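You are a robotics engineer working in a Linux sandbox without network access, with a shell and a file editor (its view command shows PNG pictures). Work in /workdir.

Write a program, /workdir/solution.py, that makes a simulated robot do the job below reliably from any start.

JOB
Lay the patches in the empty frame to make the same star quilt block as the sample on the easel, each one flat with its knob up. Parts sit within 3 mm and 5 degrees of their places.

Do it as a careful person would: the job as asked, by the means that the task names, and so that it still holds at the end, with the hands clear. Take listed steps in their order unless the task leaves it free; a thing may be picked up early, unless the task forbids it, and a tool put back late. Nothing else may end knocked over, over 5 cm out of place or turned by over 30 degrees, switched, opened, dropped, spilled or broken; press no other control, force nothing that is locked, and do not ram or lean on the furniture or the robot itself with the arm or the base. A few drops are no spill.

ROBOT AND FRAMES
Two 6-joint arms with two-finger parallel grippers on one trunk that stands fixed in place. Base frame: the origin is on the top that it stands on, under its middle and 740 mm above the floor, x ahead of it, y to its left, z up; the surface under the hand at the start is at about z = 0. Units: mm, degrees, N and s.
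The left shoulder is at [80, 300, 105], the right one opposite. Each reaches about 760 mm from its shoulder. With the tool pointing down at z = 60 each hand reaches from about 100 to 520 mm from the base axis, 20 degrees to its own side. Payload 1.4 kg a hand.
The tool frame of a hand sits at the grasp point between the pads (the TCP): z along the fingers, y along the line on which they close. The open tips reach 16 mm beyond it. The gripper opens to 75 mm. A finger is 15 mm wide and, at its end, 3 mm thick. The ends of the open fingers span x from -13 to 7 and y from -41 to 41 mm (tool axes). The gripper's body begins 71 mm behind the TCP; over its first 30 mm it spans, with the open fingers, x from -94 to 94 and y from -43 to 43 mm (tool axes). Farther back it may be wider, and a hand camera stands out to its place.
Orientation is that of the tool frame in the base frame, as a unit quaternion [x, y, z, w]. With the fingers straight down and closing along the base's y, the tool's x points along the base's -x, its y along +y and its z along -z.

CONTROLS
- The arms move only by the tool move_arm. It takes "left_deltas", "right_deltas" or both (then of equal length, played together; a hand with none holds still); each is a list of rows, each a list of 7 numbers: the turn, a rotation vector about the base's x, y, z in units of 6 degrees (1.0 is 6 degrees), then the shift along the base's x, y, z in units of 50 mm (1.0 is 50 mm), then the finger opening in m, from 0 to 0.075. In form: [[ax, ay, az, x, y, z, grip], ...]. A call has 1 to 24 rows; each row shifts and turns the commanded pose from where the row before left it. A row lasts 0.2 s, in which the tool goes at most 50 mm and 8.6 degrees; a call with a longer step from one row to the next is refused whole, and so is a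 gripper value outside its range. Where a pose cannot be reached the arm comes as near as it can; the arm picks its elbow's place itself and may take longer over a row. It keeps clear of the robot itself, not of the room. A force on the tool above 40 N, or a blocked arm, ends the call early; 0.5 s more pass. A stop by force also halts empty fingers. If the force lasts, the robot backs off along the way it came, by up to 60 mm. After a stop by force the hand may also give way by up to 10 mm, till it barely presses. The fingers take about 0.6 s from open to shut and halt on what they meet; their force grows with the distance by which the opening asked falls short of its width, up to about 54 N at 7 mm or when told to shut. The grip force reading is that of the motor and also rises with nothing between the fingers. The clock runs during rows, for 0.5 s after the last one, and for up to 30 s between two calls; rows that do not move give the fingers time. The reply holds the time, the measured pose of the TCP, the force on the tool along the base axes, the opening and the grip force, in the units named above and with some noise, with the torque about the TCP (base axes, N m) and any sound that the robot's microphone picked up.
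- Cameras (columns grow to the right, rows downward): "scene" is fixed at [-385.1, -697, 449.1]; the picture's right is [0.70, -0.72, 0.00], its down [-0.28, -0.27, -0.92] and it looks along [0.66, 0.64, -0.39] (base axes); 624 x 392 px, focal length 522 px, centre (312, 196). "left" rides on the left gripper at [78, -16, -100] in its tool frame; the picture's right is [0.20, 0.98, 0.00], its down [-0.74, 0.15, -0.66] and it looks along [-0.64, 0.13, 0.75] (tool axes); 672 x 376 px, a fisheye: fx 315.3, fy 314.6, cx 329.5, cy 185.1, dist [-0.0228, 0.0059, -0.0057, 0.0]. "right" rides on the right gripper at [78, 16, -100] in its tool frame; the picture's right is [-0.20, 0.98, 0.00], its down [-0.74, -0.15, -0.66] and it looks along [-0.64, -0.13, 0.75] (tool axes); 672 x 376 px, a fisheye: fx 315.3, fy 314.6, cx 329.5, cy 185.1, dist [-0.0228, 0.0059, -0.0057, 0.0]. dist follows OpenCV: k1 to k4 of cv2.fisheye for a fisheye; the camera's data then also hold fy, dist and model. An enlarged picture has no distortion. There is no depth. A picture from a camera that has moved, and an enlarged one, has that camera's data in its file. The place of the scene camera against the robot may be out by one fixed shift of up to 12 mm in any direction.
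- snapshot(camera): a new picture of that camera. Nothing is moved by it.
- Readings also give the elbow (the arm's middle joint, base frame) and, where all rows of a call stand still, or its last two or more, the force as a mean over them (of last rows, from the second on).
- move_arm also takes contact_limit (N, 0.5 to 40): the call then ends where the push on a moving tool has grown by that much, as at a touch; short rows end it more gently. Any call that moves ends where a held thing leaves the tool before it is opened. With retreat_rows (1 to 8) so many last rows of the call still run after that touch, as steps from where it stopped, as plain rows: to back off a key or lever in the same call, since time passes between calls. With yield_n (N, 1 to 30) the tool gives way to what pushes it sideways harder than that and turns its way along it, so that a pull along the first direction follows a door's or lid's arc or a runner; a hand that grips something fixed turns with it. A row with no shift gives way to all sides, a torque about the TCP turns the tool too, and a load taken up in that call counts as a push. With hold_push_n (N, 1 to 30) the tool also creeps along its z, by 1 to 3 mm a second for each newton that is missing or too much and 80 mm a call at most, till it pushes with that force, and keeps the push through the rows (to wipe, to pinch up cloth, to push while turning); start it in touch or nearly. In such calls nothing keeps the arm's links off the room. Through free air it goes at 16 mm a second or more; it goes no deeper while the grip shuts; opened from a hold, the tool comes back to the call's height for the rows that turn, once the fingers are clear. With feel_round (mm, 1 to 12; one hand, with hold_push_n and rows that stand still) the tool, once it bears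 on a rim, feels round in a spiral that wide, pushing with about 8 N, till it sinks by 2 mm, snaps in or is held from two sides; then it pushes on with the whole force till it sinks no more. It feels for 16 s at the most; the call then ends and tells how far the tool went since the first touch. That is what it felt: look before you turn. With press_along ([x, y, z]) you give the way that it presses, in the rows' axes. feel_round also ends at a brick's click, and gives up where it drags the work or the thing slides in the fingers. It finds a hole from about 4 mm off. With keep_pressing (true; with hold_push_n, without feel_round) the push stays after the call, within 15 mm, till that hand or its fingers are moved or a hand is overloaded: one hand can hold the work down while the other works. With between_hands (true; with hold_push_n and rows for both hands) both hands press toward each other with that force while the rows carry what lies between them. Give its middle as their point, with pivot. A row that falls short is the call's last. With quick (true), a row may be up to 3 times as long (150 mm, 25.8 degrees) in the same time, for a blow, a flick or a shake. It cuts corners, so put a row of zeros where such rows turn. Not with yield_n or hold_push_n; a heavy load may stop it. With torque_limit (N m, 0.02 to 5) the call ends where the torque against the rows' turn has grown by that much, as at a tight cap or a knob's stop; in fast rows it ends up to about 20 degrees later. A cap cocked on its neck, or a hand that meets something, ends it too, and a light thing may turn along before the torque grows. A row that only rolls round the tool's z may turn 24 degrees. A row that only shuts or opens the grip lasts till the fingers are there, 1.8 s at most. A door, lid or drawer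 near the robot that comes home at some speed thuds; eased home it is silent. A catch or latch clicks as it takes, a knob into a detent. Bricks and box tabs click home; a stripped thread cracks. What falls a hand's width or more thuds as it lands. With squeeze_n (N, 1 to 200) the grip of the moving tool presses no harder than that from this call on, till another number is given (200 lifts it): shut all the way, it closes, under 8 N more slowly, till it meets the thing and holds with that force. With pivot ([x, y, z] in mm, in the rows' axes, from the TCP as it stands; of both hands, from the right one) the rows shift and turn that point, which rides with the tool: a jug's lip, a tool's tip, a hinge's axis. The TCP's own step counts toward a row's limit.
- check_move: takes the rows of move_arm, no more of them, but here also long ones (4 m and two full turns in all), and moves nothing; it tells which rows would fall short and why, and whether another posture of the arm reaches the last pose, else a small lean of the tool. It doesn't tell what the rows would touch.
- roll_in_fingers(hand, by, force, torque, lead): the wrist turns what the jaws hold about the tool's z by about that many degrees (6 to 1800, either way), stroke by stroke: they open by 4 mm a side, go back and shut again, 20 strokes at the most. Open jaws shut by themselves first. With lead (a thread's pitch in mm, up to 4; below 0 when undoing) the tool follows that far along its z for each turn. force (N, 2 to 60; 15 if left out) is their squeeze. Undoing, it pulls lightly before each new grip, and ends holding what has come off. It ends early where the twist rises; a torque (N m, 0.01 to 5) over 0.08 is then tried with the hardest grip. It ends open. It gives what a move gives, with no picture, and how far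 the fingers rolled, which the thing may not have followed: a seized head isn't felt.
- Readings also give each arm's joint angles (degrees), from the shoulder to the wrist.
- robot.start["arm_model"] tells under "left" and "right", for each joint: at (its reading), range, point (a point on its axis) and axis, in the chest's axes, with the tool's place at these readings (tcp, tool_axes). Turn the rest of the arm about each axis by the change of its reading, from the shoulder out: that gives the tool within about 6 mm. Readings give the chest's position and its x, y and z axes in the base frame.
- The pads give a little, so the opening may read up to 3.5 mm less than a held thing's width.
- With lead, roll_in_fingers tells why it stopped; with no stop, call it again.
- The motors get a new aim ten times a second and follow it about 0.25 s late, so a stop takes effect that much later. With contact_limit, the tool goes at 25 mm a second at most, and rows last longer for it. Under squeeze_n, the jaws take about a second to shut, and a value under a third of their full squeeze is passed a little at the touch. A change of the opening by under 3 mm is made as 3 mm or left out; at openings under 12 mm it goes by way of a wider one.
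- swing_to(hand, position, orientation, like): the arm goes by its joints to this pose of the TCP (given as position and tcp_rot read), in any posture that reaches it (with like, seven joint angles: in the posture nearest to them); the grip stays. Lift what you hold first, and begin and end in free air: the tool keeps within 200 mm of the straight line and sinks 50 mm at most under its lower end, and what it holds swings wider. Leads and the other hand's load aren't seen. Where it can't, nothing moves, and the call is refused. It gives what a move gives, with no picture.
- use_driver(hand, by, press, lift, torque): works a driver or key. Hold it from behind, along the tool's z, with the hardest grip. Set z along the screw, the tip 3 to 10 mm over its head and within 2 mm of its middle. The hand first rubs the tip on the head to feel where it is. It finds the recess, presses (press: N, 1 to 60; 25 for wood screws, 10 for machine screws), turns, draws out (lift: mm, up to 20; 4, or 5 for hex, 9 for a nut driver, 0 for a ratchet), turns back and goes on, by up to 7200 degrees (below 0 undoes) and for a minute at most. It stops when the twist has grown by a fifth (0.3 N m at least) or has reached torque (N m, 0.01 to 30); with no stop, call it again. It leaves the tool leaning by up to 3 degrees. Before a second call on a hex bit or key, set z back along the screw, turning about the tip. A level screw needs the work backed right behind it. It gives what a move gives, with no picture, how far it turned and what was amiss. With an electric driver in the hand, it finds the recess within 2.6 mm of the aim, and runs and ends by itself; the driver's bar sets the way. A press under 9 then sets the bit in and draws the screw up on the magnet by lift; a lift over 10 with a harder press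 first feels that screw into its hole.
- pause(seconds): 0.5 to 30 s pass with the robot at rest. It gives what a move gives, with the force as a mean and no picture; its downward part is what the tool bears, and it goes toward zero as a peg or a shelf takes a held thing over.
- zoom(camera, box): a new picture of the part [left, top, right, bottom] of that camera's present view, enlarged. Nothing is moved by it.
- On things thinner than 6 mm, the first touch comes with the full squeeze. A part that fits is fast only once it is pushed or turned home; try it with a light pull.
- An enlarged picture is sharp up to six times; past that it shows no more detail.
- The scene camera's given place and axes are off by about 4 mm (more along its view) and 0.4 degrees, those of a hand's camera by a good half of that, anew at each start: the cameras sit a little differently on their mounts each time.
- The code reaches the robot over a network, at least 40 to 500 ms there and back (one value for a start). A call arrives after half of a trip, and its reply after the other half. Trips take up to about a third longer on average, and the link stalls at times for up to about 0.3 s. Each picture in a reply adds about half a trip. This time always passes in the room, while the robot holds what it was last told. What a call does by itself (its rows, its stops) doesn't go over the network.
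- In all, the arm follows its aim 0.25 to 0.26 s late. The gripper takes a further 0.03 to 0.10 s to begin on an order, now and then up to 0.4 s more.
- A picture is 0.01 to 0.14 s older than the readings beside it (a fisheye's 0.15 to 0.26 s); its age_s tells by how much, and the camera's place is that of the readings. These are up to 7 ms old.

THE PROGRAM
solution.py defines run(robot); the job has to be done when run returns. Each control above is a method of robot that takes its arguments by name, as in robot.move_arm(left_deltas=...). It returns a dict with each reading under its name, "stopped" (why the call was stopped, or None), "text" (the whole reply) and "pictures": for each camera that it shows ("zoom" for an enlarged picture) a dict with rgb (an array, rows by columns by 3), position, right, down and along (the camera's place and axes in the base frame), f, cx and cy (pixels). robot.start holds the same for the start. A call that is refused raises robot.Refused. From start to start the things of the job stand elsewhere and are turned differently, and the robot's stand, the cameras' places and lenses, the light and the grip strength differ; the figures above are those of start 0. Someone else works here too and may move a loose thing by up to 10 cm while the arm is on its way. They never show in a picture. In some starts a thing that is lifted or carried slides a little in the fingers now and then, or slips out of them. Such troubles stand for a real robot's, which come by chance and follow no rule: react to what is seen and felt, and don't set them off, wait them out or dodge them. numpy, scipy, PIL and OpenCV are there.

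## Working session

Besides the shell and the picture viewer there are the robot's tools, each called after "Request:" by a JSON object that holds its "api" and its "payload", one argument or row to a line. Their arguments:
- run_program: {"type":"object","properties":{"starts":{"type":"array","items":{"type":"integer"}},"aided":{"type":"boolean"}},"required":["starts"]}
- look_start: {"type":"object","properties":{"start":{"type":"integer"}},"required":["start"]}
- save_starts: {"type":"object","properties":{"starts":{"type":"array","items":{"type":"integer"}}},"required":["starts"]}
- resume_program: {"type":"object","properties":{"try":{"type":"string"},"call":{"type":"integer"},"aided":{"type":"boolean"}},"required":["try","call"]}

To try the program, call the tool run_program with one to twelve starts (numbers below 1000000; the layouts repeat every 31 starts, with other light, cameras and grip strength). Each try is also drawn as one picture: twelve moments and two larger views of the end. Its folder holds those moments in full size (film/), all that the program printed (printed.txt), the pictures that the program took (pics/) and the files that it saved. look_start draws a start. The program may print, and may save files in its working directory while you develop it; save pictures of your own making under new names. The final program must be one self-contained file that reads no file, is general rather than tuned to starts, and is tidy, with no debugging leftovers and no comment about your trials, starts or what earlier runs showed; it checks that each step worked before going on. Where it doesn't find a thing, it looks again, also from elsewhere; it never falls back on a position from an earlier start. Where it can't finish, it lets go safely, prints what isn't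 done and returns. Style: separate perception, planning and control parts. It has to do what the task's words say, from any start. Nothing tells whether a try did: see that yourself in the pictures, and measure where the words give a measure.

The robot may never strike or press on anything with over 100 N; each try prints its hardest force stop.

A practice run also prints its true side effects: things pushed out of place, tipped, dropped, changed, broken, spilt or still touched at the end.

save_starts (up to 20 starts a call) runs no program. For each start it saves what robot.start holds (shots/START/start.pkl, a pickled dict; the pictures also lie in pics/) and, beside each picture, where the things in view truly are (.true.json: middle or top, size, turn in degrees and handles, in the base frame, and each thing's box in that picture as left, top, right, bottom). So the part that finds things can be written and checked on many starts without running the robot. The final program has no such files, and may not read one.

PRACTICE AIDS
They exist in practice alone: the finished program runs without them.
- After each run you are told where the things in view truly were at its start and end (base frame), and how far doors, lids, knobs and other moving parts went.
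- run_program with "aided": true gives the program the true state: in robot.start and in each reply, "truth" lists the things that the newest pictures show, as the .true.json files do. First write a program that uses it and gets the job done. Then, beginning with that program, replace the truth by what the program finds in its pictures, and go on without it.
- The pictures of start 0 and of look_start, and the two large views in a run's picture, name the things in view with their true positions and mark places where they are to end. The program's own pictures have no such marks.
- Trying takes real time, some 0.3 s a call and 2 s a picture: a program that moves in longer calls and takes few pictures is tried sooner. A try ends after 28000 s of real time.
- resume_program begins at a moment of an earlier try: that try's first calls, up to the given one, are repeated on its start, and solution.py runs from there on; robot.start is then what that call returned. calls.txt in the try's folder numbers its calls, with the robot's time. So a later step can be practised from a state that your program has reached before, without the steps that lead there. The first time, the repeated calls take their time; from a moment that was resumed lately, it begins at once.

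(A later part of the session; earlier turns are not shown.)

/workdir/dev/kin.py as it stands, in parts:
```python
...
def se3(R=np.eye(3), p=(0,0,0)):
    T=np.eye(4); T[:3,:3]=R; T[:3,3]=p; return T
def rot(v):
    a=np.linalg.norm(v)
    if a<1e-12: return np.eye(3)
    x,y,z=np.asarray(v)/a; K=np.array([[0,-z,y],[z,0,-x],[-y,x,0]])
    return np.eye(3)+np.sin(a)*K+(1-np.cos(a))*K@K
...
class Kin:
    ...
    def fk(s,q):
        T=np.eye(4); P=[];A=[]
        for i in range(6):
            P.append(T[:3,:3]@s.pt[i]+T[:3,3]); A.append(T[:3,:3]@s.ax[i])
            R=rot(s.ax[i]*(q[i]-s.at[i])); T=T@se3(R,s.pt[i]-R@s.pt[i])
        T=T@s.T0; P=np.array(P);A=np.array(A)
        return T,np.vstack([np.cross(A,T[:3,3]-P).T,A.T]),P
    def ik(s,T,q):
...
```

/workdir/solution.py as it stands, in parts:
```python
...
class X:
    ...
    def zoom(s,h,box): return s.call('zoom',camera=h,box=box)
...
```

View /workdir/dev/t.jpg

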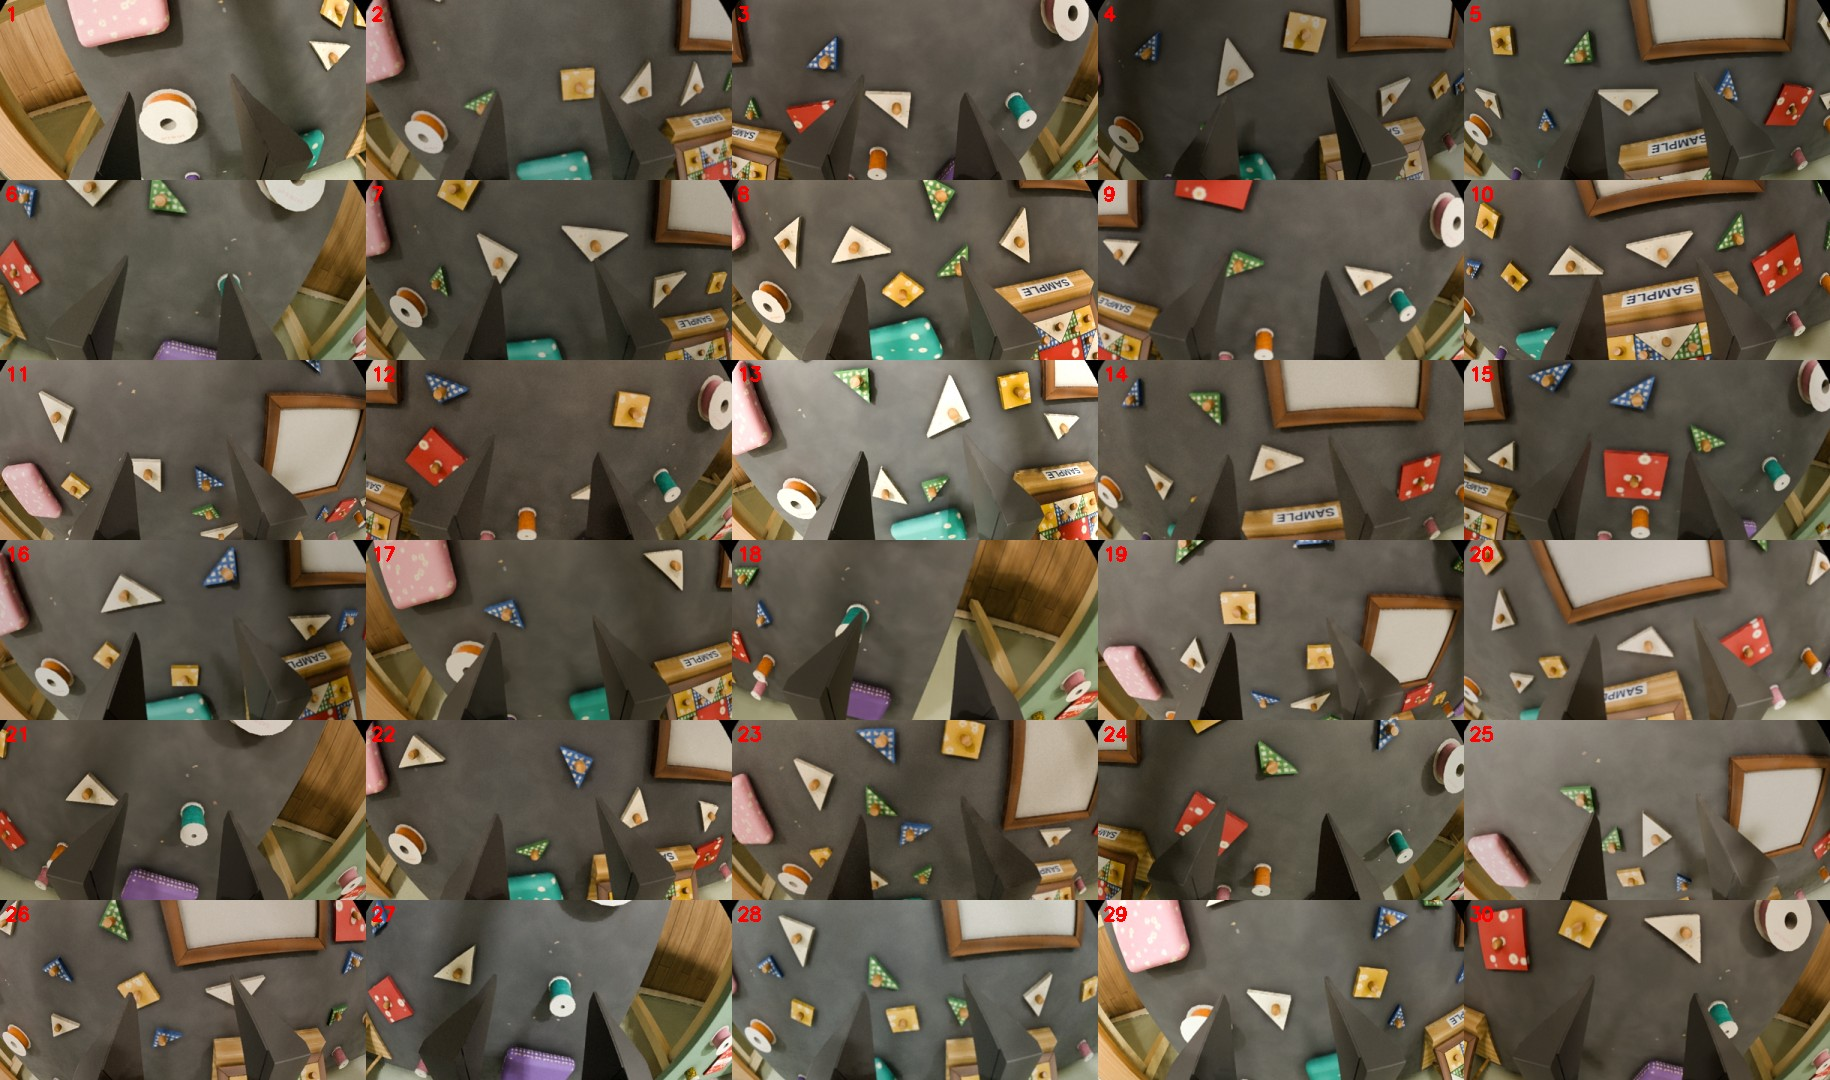

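```bash
cd /workdir; cat > dev/reach.py <<'E'
import pickle,sys; sys.path.insert(0,'dev')
from kin import *
np.set_printoptions(suppress=True,linewidth=200,precision=1)
S=pickle.load(open('shots/14/start.pkl','rb'))
for h in ('left','right'):
    K=Kin(S,h); q=np.radians([0,0,90,0,90,0]); T,_,P=K.fk(q); print(h); print(P); print(T)
    R=np.eye(3);A=[]
    print(K.fk(q)[1][3:].T.round(3))
D=np.diag([-1.,1,-1])
def ok(r,z,t,yaw=0,m=4):
    T=se3(rot([0,0,np.radians(yaw)])@rot([0,-np.radians(t),0])@D,[60+r,-300,z])
    q=K.ik(T,np.radians([0,20,90,60,90,-yaw]))
    return q is not None and (q>K.lim[:,0]+np.radians(m)).all() and (q<K.lim[:,1]-np.radians(m)).all()
for t in (-20,-10,0,10,20,30,40):
    s=''
    for z in (26,70,110,140,170):
        r=[r for r in range(40,700,10) if ok(r,z,t)]; s+=f' z{z}: {min(r,default=0)}-{max(r,default=0)}'
    print('tilt',t,s)
for y in (45,90):
    r=[r for r in range(40,700,10) if ok(r,26,0,y)]; print(y,min(r),max(r))
E
python3 dev/reach.py
```

```text
left
[[ 60.  299.9  64.3]
 [ 80.  299.8 105.2]
 [ 80.  299.8 369.2]
 [325.  299.9 429.2]
 [399.  300.  468.7]
 [434.3 299.9 429.2]]
[[  0.   -0.    1.  565.3]
 [ -0.    1.    0.  300. ]
 [ -1.   -0.    0.  385.2]
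 [  0.    0.    0.    1. ]]
[[ 0.  0. -1.]
 [-0.  1.  0.]
 [-0.  1.  0.]
 [-0.  1. -0.]
 [-0. -0.  1.]
 [-1. -0. -0.]]
right
[[  60.  -300.1   64.3]
 [  80.  -300.1  105.2]
 [  80.  -300.1  369.2]
 [ 325.1 -300.   429.2]
 [ 399.  -300.   468.7]
 [ 434.3 -300.1  429.1]]
[[  -0.    -0.     1.   565.3]
 [  -0.     1.     0.  -300.1]
 [  -1.    -0.    -0.   385.1]
 [   0.     0.     0.     1. ]]
[[ 0.  0.  1.]
 [-0.  1.  0.]
 [-0.  1.  0.]
 [-0.  1. -0.]
 [-0. -0. -1.]
 [ 1.  0. -0.]]
tilt -20  z26: 40-330 z70: 40-270 z110: 0-0 z140: 0-0 z170: 0-0
tilt -10  z26: 40-390 z70: 40-350 z110: 90-280 z140: 0-0 z170: 0-0
tilt 0  z26: 40-450 z70: 40-420 z110: 70-380 z140: 120-330 z170: 0-0
tilt 10  z26: 40-500 z70: 40-480 z110: 60-450 z140: 90-420 z170: 140-380
tilt 20  z26: 40-550 z70: 40-530 z110: 60-510 z140: 80-490 z170: 100-460
tilt 30  z26: 60-590 z70: 50-580 z110: 50-560 z140: 70-540 z170: 80-520
tilt 40  z26: 110-630 z70: 90-620 z110: 50-600 z140: 60-590 z170: 70-570
45 40 460
90 40 490
```

```bash
cd /workdir; df -h . | tail -1; mkdir -p src; cat > src/a_base.py <<'E'
"""Lay the quilt patches in the empty frame so that they match the sample on the easel.

The hand cameras survey the table, which also calibrates both arms. Each patch is then taken by
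its knob, measured in the hand, lined up with its place by sight and lowered. The outer ring goes
in first, against the frame's walls, which leaves the widest gap for the centre.

Parts: geometry, perception, planning, control, the job. Lengths are in mm; poses are 4 x 4.
"""
import itertools
from dataclasses import dataclass, field

import cv2
import numpy as np
from scipy.optimize import least_squares, linear_sum_assignment, minimize
from scipy.spatial.transform import Rotation

# ======================================================================================
# Geometry
# ======================================================================================

DEG = np.pi / 180
HANDS = ("left", "right")
TOOL_DOWN = np.diag([-1.0, 1.0, -1.0])


def rot(vector):
    return cv2.Rodrigues(np.asarray(vector, float))[0]


def rot_vector(matrix):
    return Rotation.from_matrix(matrix).as_rotvec()


def pose_of(turn=None, place=(0, 0, 0)):
    pose = np.eye(4)
    if turn is not None:
        pose[:3, :3] = turn
    pose[:3, 3] = place
    return pose


def flat_pose(x, y, yaw, z=0.0):
    return pose_of(rot([0, 0, yaw]), (x, y, z))


def inverse(pose):
    return pose_of(pose[:3, :3].T, -pose[:3, :3].T @ pose[:3, 3])


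def apply(pose, points):
    return np.asarray(points, float) @ pose[:3, :3].T + pose[:3, 3]


def shifted(pose, by):
    return pose_of(pose[:3, :3], pose[:3, 3] + by)


def raised(pose, by):
    return shifted(pose, (0, 0, by))


def nudged(pose, step):
    """The pose shifted by step[:3] and turned about its own origin by step[3:] (outer axes)."""
    return pose_of(rot(step[3:]) @ pose[:3, :3], pose[:3, 3] + step[:3])


def difference(pose, other):
    """The step that nudges other onto pose."""
    return np.r_[pose[:3, 3] - other[:3, 3], rot_vector(pose[:3, :3] @ other[:3, :3].T)]


def wrap(angle, period=2 * np.pi):
    return (angle + period / 2) % period - period / 2


def yaw_of(pose):
    return np.arctan2(pose[1, 0] - pose[0, 1], pose[0, 0] + pose[1, 1])


def tilt_of(pose):
    return np.arccos(np.clip(pose[2, 2], -1, 1))


def levelled(pose, z):
    return flat_pose(pose[0, 3], pose[1, 3], yaw_of(pose), z)


def distance(pose, other):
    return float(np.hypot(*(pose[:2, 3] - other[:2, 3])))


def tool_turn(yaw, lean=0.0):
    """Fingers down, camera looking along yaw, fingertips swung that way by lean."""
    return rot([0, 0, yaw]) @ rot([0, -lean, 0]) @ TOOL_DOWN


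class Kinematics:
    """One arm's joints, and how the true hand differs from what its motors read."""

    JOINTS = [0, 1, 3, 4, 5, 6]
    SQUARE = np.array([0, 0, 90, 0, 90, 0]) * DEG
    # Expected size of the errors: joint zeros, sag of the pitch joints, camera shift and turn.
    ERROR_SIZES = np.r_[np.array([1, 1.5, 1.5, 2.5, 2.5, 2.5]) * DEG, [0.4 * DEG] * 4,
                        [2.0] * 3, [0.3 * DEG] * 3]

    def __init__(self, start, hand):
        model, chest = start["arm_model"][hand], np.array(start["chest position"])
        self.known = np.array(model["at"])[self.JOINTS] * DEG
        self.limits = np.array(model["range"])[self.JOINTS] * DEG
        self.points = np.array(model["point"])[self.JOINTS] + chest
        axes = np.array(model["axis"])[self.JOINTS]
        self.axes = axes / np.linalg.norm(axes, axis=1)[:, None]
        turn = Rotation.from_matrix(np.array(model["tool_axes"]).T).as_matrix()
        self.tool = pose_of(turn, np.array(model["tcp"]) + chest)
        self.errors = np.zeros(len(self.ERROR_SIZES))

        tool, points, axes = self.chain(self.SQUARE)
        self.base = points[0, :2]
        self.signs = np.sign(axes[range(6), [2, 1, 1, 1, 2, 0]])
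        wrist = np.r_[points[4, 0], points[5, 1:]]
        self.square_turn = tool[:3, :3]
        self.wrist_in_tool = apply(inverse(tool), wrist)
        self.shoulder = np.array([points[1, 0] - self.base[0], points[1, 2]])
        self.upper_arm = points[2, 2] - points[1, 2]
        self.forearm = (points[3] - points[2])[::2]
        self.wrist_link = wrist[0] - points[3, 0]

    def chain(self, joints):
        """The tool's pose, and a point on each joint's axis with that axis."""
        link, points, axes = np.eye(4), [], []
        for point, axis, angle in zip(self.points, self.axes, joints - self.known):
            points.append(apply(link, point))
            axes.append(link[:3, :3] @ axis)
            turn = rot(axis * angle)
            link = link @ pose_of(turn, point - turn @ point)
        return link @ self.tool, np.array(points), np.array(axes)

    def solve(self, tool):
        """The joint angles for a pose, elbow up; beyond reach the elbow comes out straight."""
        wrist = apply(tool, self.wrist_in_tool)
        out = wrist[:2] - self.base
        azimuth = np.arctan2(out[1], out[0])
        m = rot([0, 0, -azimuth]) @ tool[:3, :3] @ self.square_turn.T
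        pitch, swing = np.arctan2(-m[2, 0], m[0, 0]), np.arcsin(np.clip(m[1, 0], -1, 1))
        roll = np.arctan2(-m[1, 2], m[1, 1])
        ahead = np.hypot(*out) - self.wrist_link * np.cos(pitch) - self.shoulder[0]
        up = wrist[2] + self.wrist_link * np.sin(pitch) - self.shoulder[1]
        first, second = self.upper_arm, np.hypot(*self.forearm)
        cosine = (ahead ** 2 + up ** 2 - first ** 2 - second ** 2) / (2 * first * second)
        bend = np.arccos(np.clip(cosine, -1, 1))
        shoulder = np.arctan2(ahead, up) - np.arctan2(second * np.sin(bend),
                                                      first + second * np.cos(bend))
        elbow = bend - np.arctan2(*self.forearm)
        angles = [azimuth, shoulder, elbow, pitch - shoulder - elbow, swing, roll]
        return self.SQUARE + self.signs * angles

    def room(self, joints):
        """How far the tightest joint is from its end, or the elbow from straight."""
        straight = joints[2] - self.SQUARE[2] + np.arctan2(*self.forearm) - 15 * DEG
        return min((joints - self.limits[:, 0]).min(), (self.limits[:, 1] - joints).min(), straight)

    def offsets(self, joints, errors=None):
        """True minus read joint angles: fixed zeros, and sag that grows with each load's lever."""
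        errors = self.errors if errors is None else errors
        upper = joints[1]
        fore = upper + joints[2] - np.pi / 2
        hand = np.cos(fore + joints[3])
        sag = errors[6:10]
        return errors[:6] + [0, sag[0] * np.sin(upper) + sag[1] * np.cos(fore),
                             sag[2] * np.cos(fore), sag[3] * hand, 0, 0]

    def correction(self, joints, errors=None):
        """What takes a pose as read at these joint angles to the true one."""
        true = self.chain(joints + self.offsets(joints, errors))[0]
        return true @ inverse(self.chain(joints)[0])

    def camera_pose(self, joints, read, errors=None):
        errors = self.errors if errors is None else errors
        return self.correction(joints, errors) @ read @ pose_of(rot(errors[13:]), errors[10:13])

    def joints_for(self, tool):
        """The joint readings at which the hand truly has this pose."""
        joints = self.solve(tool)
        return joints - self.offsets(joints)

    def reading_for(self, tool):
        return inverse(self.correction(self.joints_for(tool))) @ tool

    def polar(self, azimuth, radius, z, roll=0.0, lean=0.0):
        """A tool pose about the arm's own axis; angles in degrees, positive toward the other arm."""
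        inward = -np.sign(self.base[1]) * DEG
        x, y = self.base + radius * np.array([np.cos(azimuth * inward), np.sin(azimuth * inward)])
        return pose_of(tool_turn((azimuth + roll) * inward, lean * DEG), (x, y, z))

    def to_polar(self, tool):
        """Azimuth, radius, height, roll about the vertical and the lean that is left."""
        out = tool[:2, 3] - self.base
        azimuth = np.arctan2(out[1], out[0])
        turn = rot([0, 0, -azimuth]) @ tool[:3, :3] @ TOOL_DOWN
        roll = yaw_of(turn)
        lean = rot_vector(turn @ rot([0, 0, -roll]))
        return np.r_[azimuth, np.hypot(*out), tool[2, 3], roll, lean[:2]]

    def from_polar(self, values):
        azimuth, radius, z, roll = values[:4]
        turn = rot([0, 0, azimuth]) @ rot(np.r_[values[4:], 0]) @ rot([0, 0, roll]) @ TOOL_DOWN
        x, y = self.base + radius * np.array([np.cos(azimuth), np.sin(azimuth)])
        return pose_of(turn, (x, y, z))


E
cat > dev/survey_only.py <<'E'
import pickle
def run(robot):
    log=[]; state=robot.start
    for h in HANDS:
        K=Kinematics(robot.start,h)
        rd=lambda r:pose_of(Rotation.from_quat(r[h+'_tcp_rot']).as_matrix(),r[h+'_position'])
        cmd=rd(state)
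        for P in [(0,300,130,0,0),(-15,370,120,-70,0),(-45,340,125,0,5),(-65,260,130,-60,0),(-30,190,125,0,0),(30,190,125,0,0),(65,230,130,75,0),(42,330,125,0,0),(25,370,120,70,0),(10,330,190,0,22),(0,220,130,0,0)]:
            G=K.polar(*P); a,b=K.to_polar(cmd),K.to_polar(G); d=difference(G,cmd)
            n=int(max(np.linalg.norm(d[:3])/30,np.linalg.norm(d[3:])/(7*DEG)))+2
            rows=[]
            for i in range(1,n+1):
                T=K.from_polar(a+(b-a)*i/n); s=difference(T,cmd); s[:3]=s[:3].round(1); cmd=nudged(cmd,s)
                rows.append([*(s[3:]/DEG/6),*(s[:3]/50),0.02])
                if K.room(K.solve(T))<0: print('limit',P,i)
            rows.append([0]*6+[.02])
            for i in range(0,len(rows),24): state=robot.move_arm(**{h+'_deltas':rows[i:i+24]})
            e=difference(rd(state),cmd); q=np.array(state[h+'_joint angles'])[K.JOINTS]
            print(h,P,e[:3].round(1),(e[3:]/DEG).round(1),(K.solve(rd(state))/DEG-q).round(1),[v for k,v in state.items() if 'reach' in k],state['stopped'])
            z=robot.zoom(camera=h,box=[60,0,600,300]); p=dict(z['pictures']['zoom']); p.pop('rgb')
            log.append((h,q,p,z.get('truth'),rd(state)))
    pickle.dump((robot.start['arm_model'],robot.start['chest position'],log),open('log.pkl','wb'))
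E
cat src/a_base.py dev/survey_only.py > solution.py
```

```text
/dev/vda        252G  1.7G   80G   3% /
```

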